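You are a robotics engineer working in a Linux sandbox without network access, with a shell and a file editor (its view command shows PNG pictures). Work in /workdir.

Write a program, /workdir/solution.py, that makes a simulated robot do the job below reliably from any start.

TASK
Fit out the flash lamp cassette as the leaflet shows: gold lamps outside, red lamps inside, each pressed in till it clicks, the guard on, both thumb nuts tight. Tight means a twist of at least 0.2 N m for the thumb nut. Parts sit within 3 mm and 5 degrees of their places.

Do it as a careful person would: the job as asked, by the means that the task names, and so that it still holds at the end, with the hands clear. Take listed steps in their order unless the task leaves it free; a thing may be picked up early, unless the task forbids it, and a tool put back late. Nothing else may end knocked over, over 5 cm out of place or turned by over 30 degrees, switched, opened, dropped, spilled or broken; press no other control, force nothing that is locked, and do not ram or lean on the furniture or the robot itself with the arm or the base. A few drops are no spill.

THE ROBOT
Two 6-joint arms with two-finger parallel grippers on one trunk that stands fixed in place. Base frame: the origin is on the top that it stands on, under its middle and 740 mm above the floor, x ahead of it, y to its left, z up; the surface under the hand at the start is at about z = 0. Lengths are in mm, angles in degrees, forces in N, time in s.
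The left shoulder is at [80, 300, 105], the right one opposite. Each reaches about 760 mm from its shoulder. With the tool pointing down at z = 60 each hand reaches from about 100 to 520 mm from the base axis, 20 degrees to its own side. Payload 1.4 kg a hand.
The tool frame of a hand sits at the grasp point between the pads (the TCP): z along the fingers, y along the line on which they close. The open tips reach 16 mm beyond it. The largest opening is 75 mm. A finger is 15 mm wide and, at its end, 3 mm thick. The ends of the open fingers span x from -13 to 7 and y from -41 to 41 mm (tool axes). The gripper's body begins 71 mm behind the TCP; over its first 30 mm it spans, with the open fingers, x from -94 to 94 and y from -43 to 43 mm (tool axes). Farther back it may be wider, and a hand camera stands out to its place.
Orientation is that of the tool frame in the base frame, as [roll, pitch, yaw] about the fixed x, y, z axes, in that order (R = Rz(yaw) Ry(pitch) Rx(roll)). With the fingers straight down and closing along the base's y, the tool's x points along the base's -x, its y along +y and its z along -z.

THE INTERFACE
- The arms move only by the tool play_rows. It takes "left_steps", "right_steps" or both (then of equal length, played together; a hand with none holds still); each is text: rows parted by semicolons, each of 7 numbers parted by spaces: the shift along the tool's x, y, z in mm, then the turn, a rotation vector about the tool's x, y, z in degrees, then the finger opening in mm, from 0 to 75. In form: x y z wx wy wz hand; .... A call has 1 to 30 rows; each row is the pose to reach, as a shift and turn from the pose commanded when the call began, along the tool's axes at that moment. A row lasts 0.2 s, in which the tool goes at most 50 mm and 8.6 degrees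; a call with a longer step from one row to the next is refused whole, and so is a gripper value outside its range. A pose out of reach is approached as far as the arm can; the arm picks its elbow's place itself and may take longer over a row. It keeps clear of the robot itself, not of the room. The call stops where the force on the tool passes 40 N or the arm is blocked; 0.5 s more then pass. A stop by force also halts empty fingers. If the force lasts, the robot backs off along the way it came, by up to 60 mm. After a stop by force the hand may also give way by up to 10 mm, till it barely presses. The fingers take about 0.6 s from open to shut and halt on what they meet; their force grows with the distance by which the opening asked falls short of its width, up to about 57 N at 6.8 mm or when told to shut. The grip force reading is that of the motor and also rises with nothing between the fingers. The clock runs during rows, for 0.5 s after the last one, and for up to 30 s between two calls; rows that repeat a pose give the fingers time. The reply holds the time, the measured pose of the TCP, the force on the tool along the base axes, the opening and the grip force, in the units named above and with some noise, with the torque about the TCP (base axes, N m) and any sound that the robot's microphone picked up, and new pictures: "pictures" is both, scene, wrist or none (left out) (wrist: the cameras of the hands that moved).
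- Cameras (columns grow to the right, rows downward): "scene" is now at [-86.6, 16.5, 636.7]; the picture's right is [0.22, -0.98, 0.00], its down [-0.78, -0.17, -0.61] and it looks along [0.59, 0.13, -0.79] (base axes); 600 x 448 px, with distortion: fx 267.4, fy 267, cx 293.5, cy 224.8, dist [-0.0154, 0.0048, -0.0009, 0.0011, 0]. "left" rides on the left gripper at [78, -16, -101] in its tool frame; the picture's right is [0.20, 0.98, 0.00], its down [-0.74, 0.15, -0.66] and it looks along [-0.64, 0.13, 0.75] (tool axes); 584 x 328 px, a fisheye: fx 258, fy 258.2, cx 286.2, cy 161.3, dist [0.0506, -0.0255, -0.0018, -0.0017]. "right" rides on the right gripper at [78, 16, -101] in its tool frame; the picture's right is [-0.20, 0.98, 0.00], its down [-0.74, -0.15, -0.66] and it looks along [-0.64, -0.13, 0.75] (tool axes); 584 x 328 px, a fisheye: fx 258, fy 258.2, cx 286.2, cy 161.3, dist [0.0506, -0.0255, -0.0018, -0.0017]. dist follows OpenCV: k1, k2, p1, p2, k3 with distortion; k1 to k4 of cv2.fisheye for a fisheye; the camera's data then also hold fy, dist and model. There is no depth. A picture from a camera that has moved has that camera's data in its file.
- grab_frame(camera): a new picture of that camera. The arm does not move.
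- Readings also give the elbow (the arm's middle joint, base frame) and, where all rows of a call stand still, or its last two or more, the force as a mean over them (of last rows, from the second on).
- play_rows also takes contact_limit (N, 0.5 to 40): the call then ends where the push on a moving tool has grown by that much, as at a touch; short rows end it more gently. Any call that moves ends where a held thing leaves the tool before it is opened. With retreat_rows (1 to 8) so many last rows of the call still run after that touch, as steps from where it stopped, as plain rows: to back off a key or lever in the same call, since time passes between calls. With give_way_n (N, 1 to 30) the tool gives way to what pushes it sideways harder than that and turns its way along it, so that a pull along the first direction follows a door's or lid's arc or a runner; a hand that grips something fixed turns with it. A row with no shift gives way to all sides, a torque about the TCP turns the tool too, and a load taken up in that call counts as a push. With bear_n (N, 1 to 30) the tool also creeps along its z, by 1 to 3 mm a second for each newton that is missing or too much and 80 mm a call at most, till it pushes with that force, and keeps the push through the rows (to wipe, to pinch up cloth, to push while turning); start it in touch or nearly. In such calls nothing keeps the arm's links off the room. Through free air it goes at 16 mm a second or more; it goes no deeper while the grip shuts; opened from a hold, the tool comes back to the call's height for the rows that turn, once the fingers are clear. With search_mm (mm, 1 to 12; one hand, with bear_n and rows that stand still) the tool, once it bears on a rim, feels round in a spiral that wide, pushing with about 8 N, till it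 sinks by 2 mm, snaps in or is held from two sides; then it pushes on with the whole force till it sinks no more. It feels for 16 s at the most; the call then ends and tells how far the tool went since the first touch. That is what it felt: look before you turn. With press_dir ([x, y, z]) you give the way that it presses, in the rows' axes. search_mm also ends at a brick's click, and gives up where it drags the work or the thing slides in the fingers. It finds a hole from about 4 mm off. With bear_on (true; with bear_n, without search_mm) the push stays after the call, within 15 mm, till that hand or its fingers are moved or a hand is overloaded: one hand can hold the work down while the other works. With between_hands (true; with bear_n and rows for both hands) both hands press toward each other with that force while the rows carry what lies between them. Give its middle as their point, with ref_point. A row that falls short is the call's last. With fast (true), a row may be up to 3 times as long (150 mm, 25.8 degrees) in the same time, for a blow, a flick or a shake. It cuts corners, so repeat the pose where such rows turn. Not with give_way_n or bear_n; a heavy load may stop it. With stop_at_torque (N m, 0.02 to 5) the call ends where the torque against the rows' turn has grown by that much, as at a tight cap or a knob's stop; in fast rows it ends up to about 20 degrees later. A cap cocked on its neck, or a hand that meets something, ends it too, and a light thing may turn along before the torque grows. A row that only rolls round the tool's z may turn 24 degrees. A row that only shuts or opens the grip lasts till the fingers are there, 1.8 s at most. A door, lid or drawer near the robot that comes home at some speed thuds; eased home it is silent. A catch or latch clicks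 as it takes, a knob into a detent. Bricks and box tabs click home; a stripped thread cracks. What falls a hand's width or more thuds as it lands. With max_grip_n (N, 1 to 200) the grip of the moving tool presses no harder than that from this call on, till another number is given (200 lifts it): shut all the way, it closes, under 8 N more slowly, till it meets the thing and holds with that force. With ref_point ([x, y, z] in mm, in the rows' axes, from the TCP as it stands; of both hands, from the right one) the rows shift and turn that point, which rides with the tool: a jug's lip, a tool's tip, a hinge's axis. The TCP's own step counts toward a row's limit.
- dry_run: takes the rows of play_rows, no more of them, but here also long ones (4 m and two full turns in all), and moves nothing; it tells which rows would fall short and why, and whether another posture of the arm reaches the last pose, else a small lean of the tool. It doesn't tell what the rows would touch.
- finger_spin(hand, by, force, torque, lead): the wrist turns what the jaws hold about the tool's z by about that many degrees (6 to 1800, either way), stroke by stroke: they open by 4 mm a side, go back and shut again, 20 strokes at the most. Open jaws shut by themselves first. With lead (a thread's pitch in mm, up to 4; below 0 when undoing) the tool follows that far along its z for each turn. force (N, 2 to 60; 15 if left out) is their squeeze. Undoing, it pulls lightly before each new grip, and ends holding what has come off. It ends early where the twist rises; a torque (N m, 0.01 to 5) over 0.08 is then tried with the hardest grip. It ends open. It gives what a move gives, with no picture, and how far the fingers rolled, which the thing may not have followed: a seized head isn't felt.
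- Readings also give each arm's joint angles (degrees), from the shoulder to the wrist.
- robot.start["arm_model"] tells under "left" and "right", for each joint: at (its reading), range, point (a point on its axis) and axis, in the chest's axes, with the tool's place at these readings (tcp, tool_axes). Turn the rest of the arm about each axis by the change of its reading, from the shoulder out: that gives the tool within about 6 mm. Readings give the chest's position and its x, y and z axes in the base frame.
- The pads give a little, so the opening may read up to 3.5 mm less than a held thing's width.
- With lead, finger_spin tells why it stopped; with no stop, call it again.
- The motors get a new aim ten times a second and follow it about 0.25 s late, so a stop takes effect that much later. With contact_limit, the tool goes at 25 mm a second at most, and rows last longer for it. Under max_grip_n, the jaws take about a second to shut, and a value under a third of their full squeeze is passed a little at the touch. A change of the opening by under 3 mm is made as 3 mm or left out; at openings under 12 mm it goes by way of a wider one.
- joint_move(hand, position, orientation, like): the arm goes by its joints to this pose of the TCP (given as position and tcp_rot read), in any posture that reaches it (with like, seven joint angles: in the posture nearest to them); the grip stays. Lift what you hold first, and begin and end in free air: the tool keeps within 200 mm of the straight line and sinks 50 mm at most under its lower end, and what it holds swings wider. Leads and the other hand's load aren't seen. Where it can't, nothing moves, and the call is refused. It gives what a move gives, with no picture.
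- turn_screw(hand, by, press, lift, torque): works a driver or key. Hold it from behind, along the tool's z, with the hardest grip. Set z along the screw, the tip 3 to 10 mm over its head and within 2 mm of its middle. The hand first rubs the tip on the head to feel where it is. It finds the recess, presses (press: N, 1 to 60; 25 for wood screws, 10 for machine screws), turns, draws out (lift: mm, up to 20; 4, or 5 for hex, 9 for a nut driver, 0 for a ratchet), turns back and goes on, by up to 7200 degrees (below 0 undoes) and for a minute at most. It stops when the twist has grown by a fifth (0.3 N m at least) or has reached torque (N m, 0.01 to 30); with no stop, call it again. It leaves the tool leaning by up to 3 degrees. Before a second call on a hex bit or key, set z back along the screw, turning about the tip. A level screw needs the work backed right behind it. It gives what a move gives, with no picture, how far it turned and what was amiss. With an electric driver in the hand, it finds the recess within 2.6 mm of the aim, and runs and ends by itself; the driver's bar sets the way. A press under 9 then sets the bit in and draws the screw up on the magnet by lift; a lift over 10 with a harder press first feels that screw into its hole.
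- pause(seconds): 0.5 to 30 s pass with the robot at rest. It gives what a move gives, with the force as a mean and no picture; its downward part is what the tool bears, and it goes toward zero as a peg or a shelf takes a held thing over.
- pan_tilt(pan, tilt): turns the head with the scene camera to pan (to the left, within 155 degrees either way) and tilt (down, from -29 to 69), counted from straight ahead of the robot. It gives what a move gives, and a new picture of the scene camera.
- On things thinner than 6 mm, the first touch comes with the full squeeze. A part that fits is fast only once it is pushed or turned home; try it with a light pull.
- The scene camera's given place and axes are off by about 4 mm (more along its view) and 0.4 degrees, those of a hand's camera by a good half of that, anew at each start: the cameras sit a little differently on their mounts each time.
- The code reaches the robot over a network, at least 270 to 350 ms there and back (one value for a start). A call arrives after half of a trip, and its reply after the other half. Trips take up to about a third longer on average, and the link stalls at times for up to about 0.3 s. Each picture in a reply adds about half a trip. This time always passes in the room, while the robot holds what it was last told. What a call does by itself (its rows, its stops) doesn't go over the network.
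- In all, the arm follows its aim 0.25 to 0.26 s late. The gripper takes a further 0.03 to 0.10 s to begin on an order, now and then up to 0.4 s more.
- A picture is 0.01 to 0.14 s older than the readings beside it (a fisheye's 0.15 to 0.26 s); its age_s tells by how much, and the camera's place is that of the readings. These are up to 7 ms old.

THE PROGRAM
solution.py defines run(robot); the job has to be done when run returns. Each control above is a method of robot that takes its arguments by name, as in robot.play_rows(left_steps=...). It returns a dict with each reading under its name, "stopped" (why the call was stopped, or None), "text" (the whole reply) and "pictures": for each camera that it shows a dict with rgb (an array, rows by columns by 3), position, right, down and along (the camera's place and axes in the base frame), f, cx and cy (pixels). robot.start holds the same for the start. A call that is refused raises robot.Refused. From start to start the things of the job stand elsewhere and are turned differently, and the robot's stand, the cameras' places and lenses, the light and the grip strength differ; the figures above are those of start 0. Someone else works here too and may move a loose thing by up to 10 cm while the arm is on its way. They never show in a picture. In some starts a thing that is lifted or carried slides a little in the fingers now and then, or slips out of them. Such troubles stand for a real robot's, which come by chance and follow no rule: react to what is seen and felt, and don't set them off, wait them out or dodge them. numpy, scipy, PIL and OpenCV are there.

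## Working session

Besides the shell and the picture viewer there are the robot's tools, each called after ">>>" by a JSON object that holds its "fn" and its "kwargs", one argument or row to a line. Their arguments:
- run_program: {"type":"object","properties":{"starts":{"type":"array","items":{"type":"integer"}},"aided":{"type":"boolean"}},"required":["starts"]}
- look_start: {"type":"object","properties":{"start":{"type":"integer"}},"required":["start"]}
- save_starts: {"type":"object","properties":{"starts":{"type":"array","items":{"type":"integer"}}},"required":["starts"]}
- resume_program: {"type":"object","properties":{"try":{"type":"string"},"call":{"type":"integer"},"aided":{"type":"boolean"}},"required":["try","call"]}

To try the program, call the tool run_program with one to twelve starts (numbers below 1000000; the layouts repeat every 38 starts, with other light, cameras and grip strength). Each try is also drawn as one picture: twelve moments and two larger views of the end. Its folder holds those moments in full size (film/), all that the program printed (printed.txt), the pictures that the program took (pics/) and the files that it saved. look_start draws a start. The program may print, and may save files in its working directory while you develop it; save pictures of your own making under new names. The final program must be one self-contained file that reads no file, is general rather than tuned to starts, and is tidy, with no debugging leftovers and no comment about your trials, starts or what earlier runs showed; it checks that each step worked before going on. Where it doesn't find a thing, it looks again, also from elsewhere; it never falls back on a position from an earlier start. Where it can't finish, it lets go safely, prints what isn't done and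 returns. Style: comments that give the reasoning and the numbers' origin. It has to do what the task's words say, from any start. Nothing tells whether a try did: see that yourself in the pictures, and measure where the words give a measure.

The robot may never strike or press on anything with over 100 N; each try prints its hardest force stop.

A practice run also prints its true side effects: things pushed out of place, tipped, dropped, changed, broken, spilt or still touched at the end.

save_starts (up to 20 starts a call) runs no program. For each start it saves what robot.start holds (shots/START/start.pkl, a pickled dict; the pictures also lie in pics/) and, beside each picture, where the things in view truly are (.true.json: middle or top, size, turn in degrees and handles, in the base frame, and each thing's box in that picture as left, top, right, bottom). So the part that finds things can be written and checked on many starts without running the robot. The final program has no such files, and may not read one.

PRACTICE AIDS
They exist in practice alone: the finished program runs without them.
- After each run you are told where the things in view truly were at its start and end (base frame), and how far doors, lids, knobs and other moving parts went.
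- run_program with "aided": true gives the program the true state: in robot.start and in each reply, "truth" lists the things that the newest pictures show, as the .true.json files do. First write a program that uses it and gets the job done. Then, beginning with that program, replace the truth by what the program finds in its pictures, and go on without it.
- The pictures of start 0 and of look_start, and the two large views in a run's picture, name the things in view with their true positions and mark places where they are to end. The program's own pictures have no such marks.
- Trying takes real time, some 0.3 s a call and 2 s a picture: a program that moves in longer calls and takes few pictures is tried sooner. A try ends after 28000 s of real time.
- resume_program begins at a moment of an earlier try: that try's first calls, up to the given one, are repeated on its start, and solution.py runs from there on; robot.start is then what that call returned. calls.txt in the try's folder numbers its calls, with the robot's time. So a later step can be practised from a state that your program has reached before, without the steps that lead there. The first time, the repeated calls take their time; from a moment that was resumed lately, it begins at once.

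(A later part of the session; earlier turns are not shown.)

```bash
cd /workdir && cat src/k_job*
```

```text
# ---------------------------------------------------------------- the job

SEEN_FROM_AFAR = np.array([8, 8, 0.3, 0.1, 0.1, 3])     # the scene camera's errors; the table fixes the rest
MOVED = np.array([60, 60, 0, 0, 0, 25])                 # someone may move a thing by up to 10 cm


class Job:
    CARRY = 85      # height of a carried part: just over the cassette, so that it cannot fall far
    SINK = 4        # a command this far beyond a touch pushes with 1 to 2 N (the arm gives 2.5 mm per N)

    def __init__(self, robot):
        self.robot, self.estimate = robot, Filter()
        self.arms = [Arm(robot, side, self.estimate) for side in ("left", "right")]
        self.bench = Bench(self.estimate, self.arms)
        self.planner, self.cassette = Planner(self.bench, self.arms), self.bench.cassette
        self.parts = [SORTS[kind](self.estimate, kind, self.cassette, place) for kind, place in STEPS]

    # ---- moving

    def travel(self, arm, tool, **options):
        arm.swing(self.planner.route(arm, arm.angles_for(tool)), **options)

    def cruise(self, arm, outward=55):
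        """Draw an arm in and turn it outward: out of the other's way and the scene camera's view."""
        goal = arm.cruise + arm.linkage.senses * [outward * np.sign(arm.linkage.foot[1]), 0, 0, 0, 0, 0]
        if np.abs(goal - arm.angles).max() > 5:
            arm.swing(self.planner.route(arm, goal))

    def make_way(self, worker=None):
        for arm in self.arms:
            if arm is not worker:
                self.cruise(arm)

    def rise(self, arm, **options):
        """Draw back out of touch, then go up to where the arm can travel. A part comes out of the
        cassette only straight up."""
        draw = raised if arm.load and self.bench.on_cassette(arm.load.at()) else backed
        steps = np.linspace(0, Planner.HOVER, 6)
        arm.slide(draw(arm.at(), steps[arm.room(draw(arm.at(), steps)) > 0].max(initial=0)))
        lowest = carry(arm.at(), self.planner.carried(arm))[:, 2].min()
        arm.slide(self.planner.near(arm, raised(arm.at(), max(self.CARRY - 10 - lowest, 0))), 1.0, **options)

    # ---- looking

    def scenery(self):
        return [self.cassette] + [part for part in self.parts if part.holder]

    def look_at(self, arm, tool, back):
        """Take a picture of where the TCP would be at a pose, and tell whether the arm could."""
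        lookout = self.planner.lookout(arm, tool, back)
        if lookout is not None:
            self.make_way(arm)
            self.travel(arm, lookout, opening=75, look=True, may_stop=True)
        return lookout is not None

    def see(self, arm, things, least=0.5):
        """Fit things near their estimated poses in the hand's picture, and give those of which
        the `least` share of the outline fitted. Only they are learned from."""
        view, good = arm.picture(), things
        while good:
            fit = fit_outlines(self.estimate, view, good, things + self.scenery())
            if min(fit.shares.values()) >= least:
                self.estimate.x, self.estimate.cov = fit.x, fit.cov
                break
            good = [thing for thing in good if fit.shares[thing] >= least]
        keep(self, arm, view, things, 'see')  # DEV
        return good

    def find(self, arm, piece, guesses=0, least=0.6):
        """Search the hand's picture for a piece within 12 cm of its last place, and fit it.
        While the arm's errors are unknown, search under several guesses of them."""
        view, last, hints = arm.picture(), piece.at(), []
        for x in self.estimate.guesses(guesses):
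            camera = view.camera(x)
            for score, frame in search(view, camera, piece.pattern, piece.level, last[:2, 3] - 120, last[:2, 3] + 120, 2):
                if score > piece.least_score and (piece is self.cassette or not self.bench.on_cassette(frame)):
                    hints.append((score, inverse(camera) @ piece.alike(frame)))
        hints.sort(key=lambda hint: -hint[0])
        fits = [fit_outlines(self.estimate, view, [piece], self.scenery(), hint) for _, hint in hints[:8]]
        log('find', piece.kind, ' '.join('%.2f:%.2f' % (h[0], f.shares[piece]) for h, f in zip(hints, fits)))  # DEV
        fits = [fit for fit in fits if fit.shares[piece] >= least]
        if fits:
            # Of like parts, the one nearest to the last place is meant.
            best = max(fits, key=lambda fit: fit.shares[piece] - apart(piece.at(fit.x), last) / 400)
            self.estimate.x, self.estimate.cov = best.x, best.cov
            mark(view, piece, self.scenery())  # DEV
        keep(self, arm, view, [piece], 'find')  # DEV
        return bool(fits)

    def take_stock(self, picture):
        """Note from a picture of the scene camera what is where."""
        axes = np.array([picture["right"], picture["down"], picture["along"]]).T
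        camera = pose(picture["position"], Rotation.from_matrix(axes).as_matrix())
        view = View(picture, lambda state: camera, None)
        self.bench.chart(view, camera)
        score, frame = search(view, camera, self.cassette.pattern, 0, (120, -400), (600, 450))[0]
        log('stock: cassette %.2f' % score, frame[:2, 3], 'leaflet %.2f' % self.bench.leaflet_score, self.bench.leaflet[:2, 3])  # DEV
        if self.cassette.frame is None:
            self.cassette.put(frame, SEEN_FROM_AFAR)
        elif score > 0.7 and length(gap(self.cassette.at(), self.cassette.alike(frame)) / SEEN_FROM_AFAR.clip(3)) > 3:
            self.cassette.put(self.cassette.alike(frame), SEEN_FROM_AFAR)
        kinds = [part.kind for part in self.parts if not part.done]
        self.bench.loose = [sighting for kind in set(kinds)
                            for sighting in self.bench.sight(view, camera, kind, kinds.count(kind) + 1)]
        log('  ', ' '.join('%s %.2f %d,%d' % (kind, score, *frame[:2, 3]) for kind, score, frame in sorted(self.bench.loose, key=lambda s: s.kind)))  # DEV

    def looks(self, part):
        """Sightings of such a part, from one look after another, ever more thorough."""
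        kind = part.kind
        if part.fallen:
            part.fallen, last = False, part.at()
            yield [Sighting(kind, 1, flat_pose(*last[:2, 3], part.level, heading(last[:3, 0])))]
        pan, tilt = self.robot.start["head pan, tilt"]
        self.bench.seen[:] = False
        for aside, outward in ((0, 55), (35, 105), (-35, 105)):
            for arm in self.arms:
                self.cruise(arm, outward if aside * arm.linkage.foot[1] > 0 else 55)
            self.take_stock(self.robot.pan_tilt(pan=pan + aside, tilt=tilt)["pictures"]["scene"])
            yield [sighting for sighting in self.bench.loose if sighting.kind == kind]
        # Only a hand's camera can see behind the cassette and the arms' columns.
        for spot in self.bench.unseen_spots():
            arm = min(self.arms, key=lambda arm: length(spot - arm.linkage.foot))
            if self.look_at(arm, hand_pose(spot, heading(spot - arm.linkage.foot), 10), 140):
                view = arm.picture()
                log('spot', spot)  # DEV
                keep(self, arm, view, [], 'sweep')  # DEV
                yield self.bench.sight(view, view.camera(self.estimate.x), kind, 2, spot[:2] - 200, spot[:2] + 200)

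    def calibrate(self, arm):
        """Learn an arm's errors from three unlike views of the cassette that bear each other out."""
        self.make_way(arm)
        before, fitted = (self.estimate.x.copy(), self.estimate.cov.copy()), 0
        for aside, pitch, height, back in 2 * ((0, 10, 200, 140), (-50, 5, 150, 120), (50, 5, 130, 110),
                                               (20, 15, 230, 180), (-20, 0, 170, 110)):
            middle = self.cassette.at()[:3, 3]
            yaw = heading(middle - arm.linkage.foot) + aside
            tool = hand_pose(middle + turn(Z * yaw) @ (-back, 0, height), yaw, pitch)
            self.travel(arm, self.planner.near(arm, tool), settle=True, look=True, may_stop=True)
            # A true fit of the bare cassette mostly takes in over 0.8 of its outline. A false one
            # may reach 0.7, but the next view does not bear it out.
            if fitted and self.see(arm, [self.cassette], least=0.6):
                fitted += 1
            else:
                self.estimate.x, self.estimate.cov = (part.copy() for part in before)
                note_op('restore', before)  # DEV
                fitted = int(self.find(arm, self.cassette, guesses=15, least=0.7))
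            if fitted == 3:
                return
        raise Trouble(f"the {arm.side} hand's camera does not make out the cassette")

    def prepare(self):
        self.take_stock(self.robot.start["pictures"]["scene"])
        for arm in self.arms:
            self.see(arm, arm.fingers)      # tells how the camera sits on its mount
        for arm in self.arms:
            self.calibrate(arm)
            log('offsets', self.estimate.x[arm.offsets], 'stand', self.estimate.x[arm.stand], 'mount', self.estimate.x[arm.mount])  # DEV

    # ---- picking up and laying down

    def fetch(self, part):
        """Find a part of this one's kind and pick it up. Gives the plan for it."""
        def effort(sighting):
            part.put(sighting.frame, SEEN_FROM_AFAR)
            return min(self.planner.plan(part, relay=False).cost, 4) - 4 * sighting.score

        tried = []
        for sightings in self.looks(part):
            for sighting in sorted(sightings, key=effort):
                if all(apart(sighting.frame, frame) > 20 for frame in tried):
                    tried.append(sighting.frame)
                    part.put(sighting.frame, SEEN_FROM_AFAR)
                    if plan := self.pick(part):
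                        return plan
        raise Trouble(f"no {part.name} was found within reach")

    def pick(self, part):
        """Look at a sighted part from close by and grip it. Gives None if it is not to be had."""
        plan = self.planner.plan(part)
        for _ in range(5):
            if np.isinf(plan.cost):
                break
            arm = plan.arm
            part.doubt(MOVED)
            if not (self.look_at(arm, plan.source @ plan.grip, 90) and self.find(arm, part)):
                break
            arm.stay(opening=part.opening)      # the controller judges poses by the fingers as they are
            plan = self.planner.allowed_plan(part, arm)
            logplan(part, plan)  # DEV
            if plan.arm is arm and np.isfinite(plan.cost):
                if self.grip(part, plan):
                    return plan
                self.rise(arm)
        return None

    def grip(self, part, plan):
        """Close in on a part that has just been found, and tell whether it is in the jaws."""
        arm = plan.arm
        part.put(plan.source, SEEN_FROM_AFAR.clip(0, 3))
        if plan.home:
            part.place = inverse(self.cassette.at()) @ plan.target
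        self.travel(arm, backed(plan.source @ plan.grip, Planner.HOVER), opening=part.opening, settle=True, look=True)
        if not self.see(arm, [part]):
            return False
        arm.slide(raised(part.at() @ plan.grip, -self.SINK), settle=True, free=False)
        arm.stay(opening=0, look=True)
        if abs(arm.width - part.width) > 2.5:
            arm.stay(opening=part.opening)
            return False
        # One camera tells depth poorly. So the part is measured in the jaws while it still lies
        # on the table, on which the fingers rest too, unless they are found well above it.
        log('  tips at %.1f' % arm.tips_height())  # DEV
        if arm.tips_height() < 3.5:
            self.estimate.learn(arm.tips_height, 0.3)
        held = arm.at() @ inverse(plan.grip)
        part.put(flat_pose(*held[:2, 3], part.level, heading(held[:3, 0])), part.shove)
        self.see(arm, [part], least=0.4)
        part.put(inverse(arm.at()) @ part.at(), part.play, arm, pivot=plan.grip[:3, 3] * (1, 1, 0))
        arm.load, arm.taken_at = part, arm.at()
        return True

    def held_fast(self, arm):
        """Whether the part in the jaws withstands a light pull: 3 to 4 N, too little to tip the cassette."""
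        touch, height = arm.read, arm.read[2, 3]
        arm.slide(raised(arm.at(), 10), free=False)
        if arm.read[2, 3] - height > 4:
            return False
        arm.play([touch] * 3, free=False)
        return True

    def let_go(self, arm, part):
        arm.load = None
        arm.stay(opening=part.opening)
        self.rise(arm)

    def lay_down(self, part, arm, tool):
        """Lay a held part on the table, with the tool at this pose."""
        self.travel(arm, self.planner.near(arm, raised(tool, self.CARRY - part.level)))
        self.travel(arm, backed(tool, Planner.HOVER))
        arm.slide(raised(tool, -self.SINK), free=False)
        part.put(tool @ part.local(), SEEN_FROM_AFAR)
        self.let_go(arm, part)

    # ---- fitting

    def watch(self, arm, part):
        """Measure a part at the fingers against the cassette. Either may have shifted since the last look."""
        marks = self.cassette.marks()
        part.doubt(part.play)
        self.cassette.doubt([0.2, 0.2, 0, 0, 0, 0.05])
        good = self.see(arm, marks + [part], least=0.45)
        if not set(marks) & set(good):
            self.cassette.doubt(MOVED)
            if not self.find(arm, self.cassette):
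                raise Trouble("the cassette is not where it was")
        if part not in good:
            part.doubt(part.slip)
            if not self.see(arm, [part], least=0.4):
                if not arm.load:
                    part.lose()
                raise Trouble(f"the {part.name} is not where it should be")

    def hold_over(self, part, arm, offset):
        """Move a held part to an offset from its seat, and give how far its pins then are from their aims."""
        arm.slide(pose(offset) @ part.seat() @ inverse(part.local()), settle=True, look=True)
        self.watch(arm, part)
        log('over', offset, part.off_seat().ravel(), 'in hand', gap(inverse(self.dev_grip), part.local()))  # DEV
        return carry(part.at(), part.pins) - carry(pose(offset) @ part.seat(), part.pins)

    def lead_in(self, part, arm):
        """Steer a held part over its seat and let it down into the clips or onto the studs."""
        over = raised(part.seat(), self.CARRY - part.place[2, 3]) @ inverse(part.local())
        self.travel(arm, self.planner.near(arm, over), look=True)
        self.watch(arm, part)
        # What error is left lies along the line of sight, so further tries are aimed off along it.
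        for nearer in (0, 2, -2, 4):
            aside = nearer * unit(arm.at()[:3, 0] * (1, 1, 0))
            self.hold_over(part, arm, aside + (part.rim + 12) * Z)
            for _ in range(4):
                if length(self.hold_over(part, arm, aside + (part.rim + 4) * Z)[:, :2]).max() < 0.8:
                    break
            for step in part.way_in:
                arm.slide(pose(aside) @ part.seat() @ step @ inverse(part.local()), speed=0.25, settle=True, free=False)
            touch = arm.command
            arm.push(touch, 0, 4, look=True)    # enough to bring both its ends down
            part.doubt(part.slip * (0, 0, 0, 0.3, 0.3, 0))      # this may tilt it in the jaws
            self.watch(arm, part)
            log('over', aside - 2 * Z, part.off_seat().ravel(), 'in hand', gap(inverse(self.dev_grip), part.local()))  # DEV
            arm.push(touch, 4, 0)
            if arm.clicks or part.off_seat()[:, 2].max() < part.entered:
                return
        raise Trouble(f"the {part.name} stays up on the rim of its place")

    def click_in(self, lamp, arm):
        """Press harder and harder until the clips are heard to take the lamp."""
        touch, force = arm.command, 0
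        for harder in range(9, 37, 3):
            if arm.clicks:
                break
            if arm.push(touch, force, harder, may_stop=True)["stopped"]:
                force = 0       # a stop unwinds the arm
                break
            force = harder
        arm.push(touch, force, 0)       # or the hand would dive as the fingers open
        log('clicked', arm.clicks, 'at', force)  # DEV
        if not arm.clicks and not self.held_fast(arm):
            raise Trouble(f"the {lamp.name} has not clicked in")

    def screw_down(self, nut, plan):
        """Turn a nut on its stud clockwise, stroke by stroke, until it is tight."""
        def tool(angle):
            return about(nut.seat()[:3, 3], -Z * angle) @ nut.seat() @ grip

        def arc(start, end):
            return [arm.aim(tool(angle)) for angle in np.linspace(start, end, int(abs(end - start) / 20) + 2)[1:]]

        arm, loose_grip = plan.arm, raised(plan.grip, -1.5)     # the tips stay 4.5 mm over the guard
        grip = raised(inverse(nut.local()), -self.SINK) if arm.load else loose_grip     # a light push starts the thread
        frictions, twists, probes = [], [0], 0
        for _ in range(int(3600 / plan.sweep)):     # the thread has a little over six turns
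            angle, tight = 0, False
            while angle < plan.sweep - 5 and not tight:
                if probes:
                    angle += 5
                    arm.play([arm.command] + [arm.aim(tool(angle))] * 3, opening=0, free=False)
                    twists.append(arm.twist() - np.median(frictions or 0.1))
                    log('probe', angle, 'twist %.2f' % twists[-1])  # DEV
                    tight = min(twists[-2:]) > 0.3      # 0.2 is asked for, and a reading is good to 0.05
                    probes = 5 if twists[-1] > 0.1 else probes - 1
                elif arm.arrive([arm.command] + arc(angle, plan.sweep), opening=0, free=False,
                                fast=True, stop_at_torque=0.15, may_stop=True)["stopped"]:
                    angle, probes = (heading(tool(0)[:3, 1]) - heading(arm.at()[:3, 1]) + 20) % 360 - 20, 5
                else:
                    angle = plan.sweep
                    frictions.append(arm.twist())
                    log('friction %.2f' % frictions[-1])  # DEV
                if abs(arm.width - nut.width) > 2.5:
                    raise Trouble("the thumb nut is not between the fingers")
            arm.load, grip = None, loose_grip
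            nut.put(nut.place, [0.3, 0.3, 4, 0, 0, 0], self.cassette)
            if tight:
                arm.stay(opening=nut.opening, look=True)
            else:
                arm.arrive([arm.command] + arc(angle, 0), opening=nut.opening, fast=True, settle=True, look=True)
            seen = nut in self.see(arm, self.cassette.marks() + [nut])
            log('nut at %.1f' % nut.local()[2, 3], seen)  # DEV
            if tight and seen and nut.local()[2, 3] > nut.down + 3:
                raise Trouble("the thumb nut binds before it is down on the guard")
            if tight:
                return
        raise Trouble("the thumb nut turns without getting tight")

    def go_back_to(self, nut, plan):
        """Bring the open fingers down round a nut that is on its stud already."""
        self.travel(plan.arm, raised(nut.seat() @ plan.grip, Planner.HOVER), opening=nut.opening, settle=True, look=True)
        self.watch(plan.arm, nut)
        plan.arm.slide(nut.seat() @ plan.grip, settle=True)

    def seat(self, part, plan):
        arm, place = plan.arm, part.place
        self.dev_grip = plan.grip  # DEV
        arm.clicks = 0
        if arm.load:
            self.lead_in(part, arm)
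        else:
            self.go_back_to(part, plan)
        if part.kind == "nut":
            self.screw_down(part, plan)
            place = raised(place, part.down - place[2, 3])
        elif part.kind == "guard":
            self.cassette.guard = part
        else:
            self.click_in(part, arm)
        part.put(place, [0.7, 0.7, 0.2, 0.1, 0.1, 0.3], self.cassette)
        part.done = True
        self.let_go(arm, part)

    def fit(self, part):
        """Fit one part, by way of the table if no single grip will do. After a mishap, begin anew."""
        plan = None
        for _ in range(8):
            try:
                self.back_out(part)
                if part.done:
                    return
                if part.holder is not self.cassette:
                    plan = None
                    plan = self.fetch(part)
                    self.rise(plan.arm)
                if plan.home:
                    return self.seat(part, plan)
                self.lay_down(part, plan.arm, plan.target @ plan.grip)
            except (Trouble, self.robot.Refused) as trouble:
                print(f"Trying again: {trouble}.")
                log('TROUBLE', trouble)  # DEV
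                if plan:
                    self.planner.shunned.append((plan.arm, plan.source @ plan.grip, 0.5))
                else:
                    self.planner.shunned.clear()
        raise Trouble(f"the {part.name} could not be fitted")

    def back_out(self, part):
        """Get the hands clear. If one of them still holds the part, it lays it back where it lay."""
        for arm in self.arms:
            if arm.load and not self.held_fast(arm):
                self.rise(arm)
                self.lay_down(part, arm, arm.taken_at)
            elif arm.load or arm.tips_height() < self.CARRY - 20:
                self.let_go(arm, part)


def run(robot):
    robot = Rec(robot)  # DEV
    job = Job(robot)
    part = job.parts[0]
    try:
        job.prepare()
        for part in job.parts:
            job.fit(part)
            log('DONE', part.name)  # DEV
        print("The cassette is fitted out.")
    except (Trouble, robot.Refused) as trouble:
        print(f"Stopped: {trouble}. Not fitted: {', '.join(part.name for part in job.parts if not part.done)}.")
        log('STOPPED', trouble)  # DEV
    try:
        job.back_out(part)
        job.make_way()
    except (Trouble, robot.Refused) as trouble:
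        print(f"The hands could not be drawn back: {trouble}.")
```

```bash
cd /workdir && cat src/h_parts* src/i_bench* src/j_plan*
```

```text
# ---------------------------------------------------------------- the parts and their grips

def grip_poses(spots, yaw, pitch, roll, width, level):
    """Tool poses, in a part's frame, with the spots in the middle of the pads and the shut
    fingers' tips on the table, `level` below. The table thus fixes how deep the grip is."""
    tools = hand_pose(np.zeros(3), yaw, pitch, roll)
    # A finger's middle line starts 0.75 mm off the tool's axis at the tip and slants at 0.44.
    middle_line = carry(tools, np.array([[0.75, 0, TIP], [0.75 - 0.44, 0, TIP - 1]]))
    tip, upward = middle_line[:, 0], middle_line[:, 1] - middle_line[:, 0]
    corners = carry(tools, finger_tips(width))
    depth = (spots[:, 2] + level + corners[..., 2].min(1) - tip[:, 2]) / upward[:, 2]
    return pose(spots - tip - depth[:, None] * upward) @ tools


class Piece(Thing):
    """A thing of the job. Each sort states, in its own frame:

    level: the frame's height when it lies on the table
    extent: half its length and width, and its top
    turns: the turns that leave it looking the same
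    least_score: a search that scores less has found something else
    """
    level, turns = 0.0, pose(rotation=turn(np.outer([0, 180], Z)))

    @property
    def pattern(self):
        return self.kind

    def alike(self, frame):
        """Of the poses that look like this one, the nearest to its own."""
        frames = frame @ self.turns
        return frames[length(gap(self.at(), frames)[:, 3:]).argmin()]


class Cassette(Piece):
    least_score, guard = 0.35, None

    @property
    def pattern(self):
        return "guarded" if self.guard else "cassette"

    def marks(self):
        """What tells its place in a picture: the guard hides most of its edges."""
        return [self, self.guard] if self.guard else [self]

    @property
    def extent(self):
        return 135.0, 104.0, BAR_TOP + STRIP_TOP + NUT_TOP if self.guard else STUD_TOP


class Part(Piece):
    """A piece to be fitted. Each sort also states:

    grips, grip_costs: the ways to hold it, and how much worse each is than the best
    true_grips: which of these keep it level, as seating needs
    width, opening: of the fingers on it, and round it
    shove: how far it may lie off when the jaws have shut on it, as a shift and a turn
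    play: how far it may creep in the jaws from one look to the next
    slip: how far it may slide in the jaws and still be held
    rim: how high over its place it first touches the cassette
    entered: a height over its place that it gets below only by the right way in
    pins: the points that have to meet the cassette
    way_in: the poses, from its place, through which it is let down till it touches
    """
    true_grips, way_in = True, [pose(-2 * Z)]

    def __init__(self, estimate, kind, cassette, place):
        super().__init__(estimate, kind)
        self.cassette, self.place = cassette, pose(place)
        self.done = self.fallen = False

    def lose(self):
        """Take it to have fallen from where it was last."""
        self.put(self.at(), np.zeros(6))
        self.fallen = True

    def seat(self):
        return self.cassette.at() @ self.place

    def off_seat(self):
        """How far each of its pins is from where it belongs, in the seat's axes."""
        return carry(inverse(self.seat()) @ self.at(), self.pins) - self.pins

    def corners(self):
        long, wide, top = self.extent
        return grid((-long, 0, long), (-wide, 0, wide), (-self.level, top))


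class Lamp(Part):
    level, extent, least_score = CAP_HALF_HEIGHT, (LAMP_HALF, CAP_HALF_WIDTH, CAP_HALF_HEIGHT), 0.45
    width, opening, rim, entered = 11.0, 30.0, 14.0, 5.5    # 2 on the clips, 8 on the wall behind them
    pins = grid((-98, 98), [0], [0])
    shove, play, slip = np.array([[2, 1, 0.2, 0.2, 0.1, 0.7], [1.5, 0.1, 0.15, 0, 0.2, 0.1], [4, 0.3, 3, 0, 3, 0.5]])
    # The walls leave it 1 mm of play lengthwise, less than the camera's error. So the near cap
    # goes in first and is drawn back against its wall; then the far one follows.
    way_in = [pose((x, 0, z)) @ about(-98 * X, -tilt * Y) for x, z, tilt in ((2, 2, 3.5), (-4.5, 0, 3.5), (-3, -2, 0))]
    # Held off its middle toward the camera, both caps show. The round tube lets the hand lean.
    _back, _pitch, _roll = grid((30, 42, 54, 66), range(-10, 31, 5), range(-24, 25, 6)).T
    grips = grip_poses(np.outer(-_back, X), 0, _pitch, _roll, width, level)
    grip_costs = ((_back - 40) / 35) ** 2 + ((_pitch - 12) / 25) ** 2 + (_roll / 17) ** 2

    @property
    def name(self):
        return self.kind + " lamp"


class Guard(Part):
    name = "guard"
    extent, least_score = (135.0, 98.0, HANDLE_TOP), 0.4
    width, opening, rim, entered = 13.7, 40.0, STUD_TOP - BAR_TOP, 4.0
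    pins = grid((-STUD_X, STUD_X), [0], [0])
    shove, play, slip = np.array([[1, 2, 0.2, 0.1, 0.1, 0.7], [0.1, 0.7, 0.2, 0.3, 0.3, 0.1], [0.5, 4, 3, 3, 2, 1]])
    # By the handle, between two wires; at its middle it hangs level. A hand that leans across
    # the handle tilts it, but reaches farther: that will do to fetch it nearer.
    _back, _pitch, _roll = grid((0, SLOT_PITCH), range(-10, 31, 4), range(-15, 16, 5)).T
    grips, true_grips = grip_poses(np.outer(-_back, Y) + 12 * Z, 90, _pitch, _roll, width, 0), _roll == 0
    grip_costs = (_back / 35) ** 2 + ((_pitch - 8) / 25) ** 2 + (_roll / 8) ** 2


class Nut(Part):
    name = "thumb nut"
    extent, least_score = (NUT_RADIUS, NUT_RADIUS, NUT_TOP), 0.8
    width, opening, rim, entered = 25.6, 44.0, 4.0, 2.0
    turns = pose(rotation=turn(np.outer(np.arange(0, -360, -10), Z)))      # clockwise, as it tightens
    pins, down = np.zeros((1, 3)), BAR_TOP + STRIP_TOP      # down: its height when tight
    shove, play, slip = np.array([[2, 1, 0.2, 0, 0, 0], [0.5, 0.1, 0.15, 0.1, 0.2, 0], [4, 0.5, 3, 1, 4, 0]])
    _pitch = np.arange(-40.0, 41, 5)
    # Fingers that point back lie nearly flat: they hold it as well 8 mm nearer to their tips,
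    # and so reach it right beside a column.
    grips = grip_poses(np.outer(8 * ramp(_pitch, 0, -25), X) + 12.5 * Z, 0, _pitch, 0, width, 0)
    grip_costs = (_pitch / 22) ** 2


SORTS = {"red": Lamp, "gold": Lamp, "guard": Guard, "nut": Nut}

# The leaflet's steps in its order, with each part's place in the cassette's frame.
# A nut's place is where it rests on the stud's thread, before it is turned.
STEPS = ([("red", (0, SLOT_PITCH * slot, SEAT_Z)) for slot in (0, -1, 1)]
         + [("gold", (0, SLOT_PITCH * slot, SEAT_Z)) for slot in (-2, 2)]
         + [("guard", (0, 0, BAR_TOP))]
         + [("nut", (STUD_X * end, 0, STUD_TOP - Nut.rim)) for end in ENDS])


# ---------------------------------------------------------------- the bench

Sighting = namedtuple("Sighting", "kind score frame")


def outside(points, frame, extent):
    """How far points are outside an upright box: half its length and width, and its top."""
    local = (points - frame[:3, 3]) @ frame[:3, :3]
    return np.maximum(np.maximum(np.abs(local[..., 0]) - extent[0], np.abs(local[..., 1]) - extent[1]),
                      local[..., 2] - extent[2])


class Bench:
    """What stands and lies on the table, as far as the pictures have told."""

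    LOW, HIGH = np.array([0, -680]), np.array([720, 740])   # all that the arms can reach ahead
    CELL = 5

    def __init__(self, estimate, arms):
        self.cassette, self.arms = Cassette(estimate, "cassette"), arms
        self.leaflet, self.leaflet_score = None, 0.0
        self.loose = []
        xs, ys = (np.arange(low, high, self.CELL) for low, high in zip(self.LOW, self.HIGH))
        self.cells = grid(xs, ys, [10]).reshape(len(xs), len(ys), 3)
        self.bare, self.seen = np.zeros((2, len(xs), len(ys)), bool)

    def on_cassette(self, frame):
        return outside(frame[:3, 3], self.cassette.at(), self.cassette.extent) < 0

    def sight(self, view, camera, kind, count, low=LOW, high=HIGH):
        """The parts of one kind that a picture shows on the table."""
        sort = SORTS[kind]
        return [Sighting(kind, score, frame) for score, frame in search(view, camera, kind, sort.level, low, high, count)
                if score > sort.least_score and not self.on_cassette(frame)]

    def chart(self, view, camera):
        """Note the leaflet's place, and where the table is bare."""
        score, frame = search(view, camera, "leaflet", 0, (480, -450), (720, 450), step=4)[0]
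        if score > self.leaflet_score:
            self.leaflet, self.leaflet_score = frame, score
        table = cv2.blur(view.plan_view(camera, self.cells[:, 0, 0], self.cells[0, :, 1], 0, "table"), (3, 3))
        self.bare = table > -0.1        # what is out of the picture passes as bare
        self.seen |= table > 0.3

    def unseen_spots(self):
        """Spots about 11 cm apart over the table, those first round which the least has been seen bare."""
        unseen = ~self.seen & (self.clearance(self.cells) > 9)
        spots = np.s_[26:-22:22, 33:-22:22]
        shares = cv2.blur(unseen.astype(np.float32), (23, 23))
        return self.cells[spots].reshape(-1, 3)[np.argsort(-shares[spots].ravel())]

    def clearance(self, points):
        """How far points are from the table and all that stands on it."""
        distances = [points[..., 2], outside(points, self.cassette.at(), self.cassette.extent)]
        # The head's pole and the arms' columns.
        distances += [length((points - foot)[..., :2]) - 48 for foot in [0, *(arm.foot() for arm in self.arms)]]
        # The leaflet is 420 mm wide and 265 high, and leans back by 28 degrees or more.
        across, front, up = np.moveaxis((points - self.leaflet[:3, 3]) @ self.leaflet[:3, :3], -1, 0)
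        distances.append(np.maximum.reduce([np.abs(across) - 220, 0.88 * front + 0.47 * up - 5, up - 265]))
        return np.minimum.reduce(distances)

    def loose_clearance(self, points, but):
        """How far points are from the loose parts, leaving out the one in hand."""
        distance, own = np.full(points.shape[:-1], np.inf), but.at()
        for kind, _, frame in self.loose:
            if kind != but.kind or apart(frame, own) > 25:
                distance = np.minimum(distance, outside(points, frame, SORTS[kind].extent))
        return distance

    def free_spots(self, part):
        """Poses at which a part can lie with room for the fingers all round it."""
        bare = self.bare | (outside(self.cells, part.at(), part.extent) < 22)     # 22 takes in its shadow
        bare &= (self.loose_clearance(self.cells, part) > 0) & (self.clearance(self.cells) > 9)
        room = cv2.distanceTransform(bare.astype(np.uint8), cv2.DIST_L2, 3) * self.CELL
        yaws = [0] if part.kind == "nut" else range(0, 180, 15)
        x, y, yaw = grid(range(140, 500, 20), range(-400, 520, 20), yaws).T
        spots = pose(np.column_stack([x, y, np.full_like(x, part.level)]), turn(np.outer(yaw, Z)))
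        outline = grid(*[np.linspace(-half, half, int(half / 10) + 2) for half in part.extent[:2]], [0])
        rows, columns = np.moveaxis((carry(spots, outline)[..., :2] - self.LOW) / self.CELL, -1, 0)
        return spots[map_coordinates(room, [rows, columns], order=0).min(1) >= 20]


# ---------------------------------------------------------------- planning

# A move of one part: the tool is at source @ grip when it takes it and at target @ grip when it
# lets go. The target is the part's seat if `home`, else a stop on the table. `sweep` is the
# angle of one stroke on a nut.
Plan = namedtuple("Plan", "cost arm grip source target home sweep")


class Planner:
    """Chooses arms, grips and ways. Costs are about 0 for the best and 1 for the barely possible."""

    HOVER = 25          # the last look before a grip is taken from this far back
    RELAY_COST = 1.5    # for laying a part down on the way and taking it anew

    def __init__(self, bench, arms):
        self.bench, self.arms = bench, arms
        self.shunned = []   # (arm, tool pose, cost) for the poses that have failed or been refused

    def strain(self, arm, tools, points, opening, part=None):
        """How awkward tool poses are for an arm: infinite where it cannot take them."""
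        room = arm.room(tools)
        strain, able = np.full(room.shape, np.inf), room > 2
        if not able.any():
            return strain
        corners = carry(tools[able], points)
        # A few mm too near to its own body is left for the controller to judge.
        clear = np.minimum(self.bench.clearance(corners).min(-1), arm.own_room(tools[able], opening) + 7)
        cost = np.where(clear > 3, ramp(room[able], 12, 2) ** 2 + ramp(clear, 25, 3) ** 2, np.inf)
        for other, tool, penalty in self.shunned:
            if other is arm:
                cost[length(carry(tools[able], arm.body) - carry(tool, arm.body)).max(-1) < 14] += penalty
        if part is not None:
            # Sightings may be false or some mm off, so loose parts never rule a pose out.
            corners = np.concatenate([corners, carry(tools[able], finger_tips(opening))], 1)
            cost += 2 * ramp(self.bench.loose_clearance(corners, part).min(-1), 12, -5)
        strain[able] = cost
        return strain

    @staticmethod
    def varied(arm, tool, draws, leans, yaws):
        """A pose turned and leaned outward about its TCP, and drawn in toward the arm's column."""
        place = tool[:3, 3]
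        out = unit((place - arm.linkage.foot) * (1, 1, 0))
        return (pose(np.outer(-draws, out)) @ about(place, np.outer(leans, np.cross(out, Z)))
                @ about(place, np.outer(yaws, Z)) @ tool)

    def near(self, arm, tool):
        """The pose nearest to this one that the arm takes with ease."""
        changes = grid(range(-120, 400, 10), range(-20, 50, 4), (-25, -10, 0, 10, 25))
        tools = self.varied(arm, tool, *changes.T)
        cost = length(changes * (1, 3, 3)) + 25 * self.strain(arm, tools, self.carried(arm), arm.width)
        if np.isinf(cost.min()):
            raise Trouble(f"the {arm.side} arm has no room near a pose that it needs")
        return tools[cost.argmin()]

    def lookout(self, arm, tool, back):
        """A pose, as like this one as may be, from which the open hand's camera has the place of
        its TCP in full view: `back` beyond the fingers, and somewhat ahead or aside. None if there is none."""
        leans, yaws, ahead, aside = grid(range(-40, 50, 10), range(-120, 121, 15), (0, 40), range(-120, 121, 40)).T
        tools = backed(self.varied(arm, tool, 0 * leans, leans, yaws), back) @ pose(np.outer(ahead, X) + np.outer(aside, Y))
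        cost = ((leans / 30) ** 2 + (yaws / 60) ** 2 - ahead / 200 + (aside / 80) ** 2
                + 2 * self.strain(arm, tools, np.concatenate([arm.body, finger_tips(75)]), 75))
        return tools[cost.argmin()] if np.isfinite(cost.min()) else None

    @staticmethod
    def carried(arm):
        load = carry(arm.load.local(), arm.load.corners()) if arm.load else np.zeros((0, 3))
        return np.concatenate([arm.body, finger_tips(arm.width), load])

    def route(self, arm, goal):
        """Postures that lead to a goal posture: straight, or drawn in to pass what is in the way."""
        first, last = (np.r_[angles[0], arm.cruise[1:5], angles[5]] for angles in (arm.angles, goal))
        routes, lacks = [[goal], [last, goal], [first, goal], [first, last, goal]], []
        for postures in routes:
            path = arm.joint_path(postures)
            corners = carry(arm.at(angles=path), self.carried(arm))
            clear = np.array([self.bench.clearance(corners).min(-1), arm.linkage.own_room(path, arm.width),
                              corners[..., 2].min(-1) - 20])        # loose parts are 20 mm high at the most
            # The way may be as tight as its ends are, but no tighter.
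            lacks.append((clear[:, [0, -1]].min(1).clip(max=18) - clear.min(1)).max())
            if lacks[-1] < 2:
                break
        return routes[np.argmin(lacks)]

    def holds(self, arm, part, frames, rise=0):
        """The strain of holding a part at these poses, by pose, turn and grip, and of getting there:
        down by `rise`, or else along the fingers."""
        tools = frames[:, None, None] @ part.turns[:, None] @ part.grips
        before = raised(tools, rise) if rise else backed(tools, self.HOVER)
        return np.maximum(self.strain(arm, tools, arm.body, part.opening, part),
                          self.strain(arm, before, arm.body, part.opening))

    def seatings(self, arm, part):
        """The cost of seating a part and the sweep of its strokes, by turn and grip."""
        strain = np.where(part.true_grips, self.holds(arm, part, part.seat()[None], part.rim + 20)[0], np.inf)
        if part.kind != "nut":
            return strain, np.zeros(strain.shape)
        # A nut takes six turns, so long strokes are worth a lot. Its `turns` are 10 degrees apart.
        steps = np.arange(5, 20)
        total = np.cumsum([np.roll(strain, -step, 0) for step in range(20)], 0)[steps]
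        costs = (total + 19) / steps[:, None, None] - 1
        return costs.min(0), 10.0 * steps[costs.argmin(0)]

    def plan(self, part, relay=True, rather=None):
        """The best next move for a part that lies on the table. `rather` is an arm that is there already."""
        takes = {arm: self.holds(arm, part, part.at()[None])[0] + 0.5 * (arm is not rather)
                 for arm in self.arms}
        seatings = {arm: self.seatings(arm, part) for arm in self.arms}
        plans = []
        for arm, (seating, sweeps) in seatings.items():
            costs = takes[arm].min(0) + seating.min(0) + part.grip_costs
            grip = costs.argmin()
            source, target = takes[arm][:, grip].argmin(), seating[:, grip].argmin()
            plans.append(Plan(costs[grip], arm, part.grips[grip], part.at() @ part.turns[source],
                              part.seat() @ part.turns[target], True, sweeps[target, grip]))
        if relay and min(plan.cost for plan in plans) > self.RELAY_COST + 1:
            plans += self.relays(part, takes, seatings)
        return min(plans, key=lambda plan: plan.cost)

    def allowed_plan(self, part, arm):
        """The best plan, now that an arm is over the part. Only the controller knows just how far
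        it keeps the arms from the robot's body, so it is asked: first with some mm to spare."""
        known = len(self.shunned)
        for spare in (5, 2, 0):
            del self.shunned[known:]
            for _ in range(20):
                plan = self.plan(part, rather=arm)
                if np.isinf(plan.cost):
                    break
                take = plan.source @ plan.grip
                stroke = part.turns[np.linspace(0, plan.sweep / 10, 1 + int(plan.sweep / 20)).astype(int)]
                if plan.arm is not arm or (self.allows(arm, backed(take, self.HOVER), take[None], spare)
                                           and self.allows(arm, raised(plan.target @ plan.grip, self.HOVER),
                                                           plan.target @ stroke @ plan.grip, spare)):
                    return plan
        return plan._replace(cost=np.inf)

    def allows(self, arm, first, tools, spare):
        """Whether the arm would travel to the first pose and go on to the others, even if these were
        `spare` nearer to its column. If not, the pose at fault is shunned."""
        way = arm.linkage.forward(arm.joint_path(self.route(arm, arm.angles_for(first)))[4::5])
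        nearer = pose(spare * unit((arm.foot() - first[:3, 3]) * (1, 1, 0)))
        row = arm.first_short([*way, *map(arm.aim, nearer @ tools)])
        if row is not None:
            self.shunned.append((arm, tools[max(row - len(way), 0)], np.inf))
            log('  refused row', row, 'of', len(way), '+', len(tools), 'spare', spare, tools[0][:3, 3], arm.own_room(tools[:1], arm.width))  # DEV
        return row is None

    def relays(self, part, takes, seatings):
        """For each arm, the best move to a stop on the table from which one of them can seat the part."""
        spots = self.bench.free_spots(part)
        spots = spots[::len(spots) // 120 + 1]      # that many are choice enough
        if not len(spots):
            return []
        stops = {arm: self.holds(arm, part, spots) for arm in self.arms}
        onward = np.min([(stops[arm].min(1) + seatings[arm][0].min(0) + part.grip_costs).min(1)
                         for arm in self.arms], 0)
        onward += (apart(spots, part.at()) + apart(spots, part.seat())) / 2000
        plans = []
        for arm in self.arms:
            # Laying a part down takes no exact grip, so the grip counts half.
            costs = takes[arm].min(0) + stops[arm].min(1) + part.grip_costs / 2 + onward[:, None] + self.RELAY_COST
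            spot, grip = np.unravel_index(costs.argmin(), costs.shape)
            source, target = takes[arm][:, grip].argmin(), stops[arm][spot, :, grip].argmin()
            plans.append(Plan(costs[spot, grip], arm, part.grips[grip], part.at() @ part.turns[source],
                              spots[spot] @ part.turns[target], False, 0))
        return plans
```

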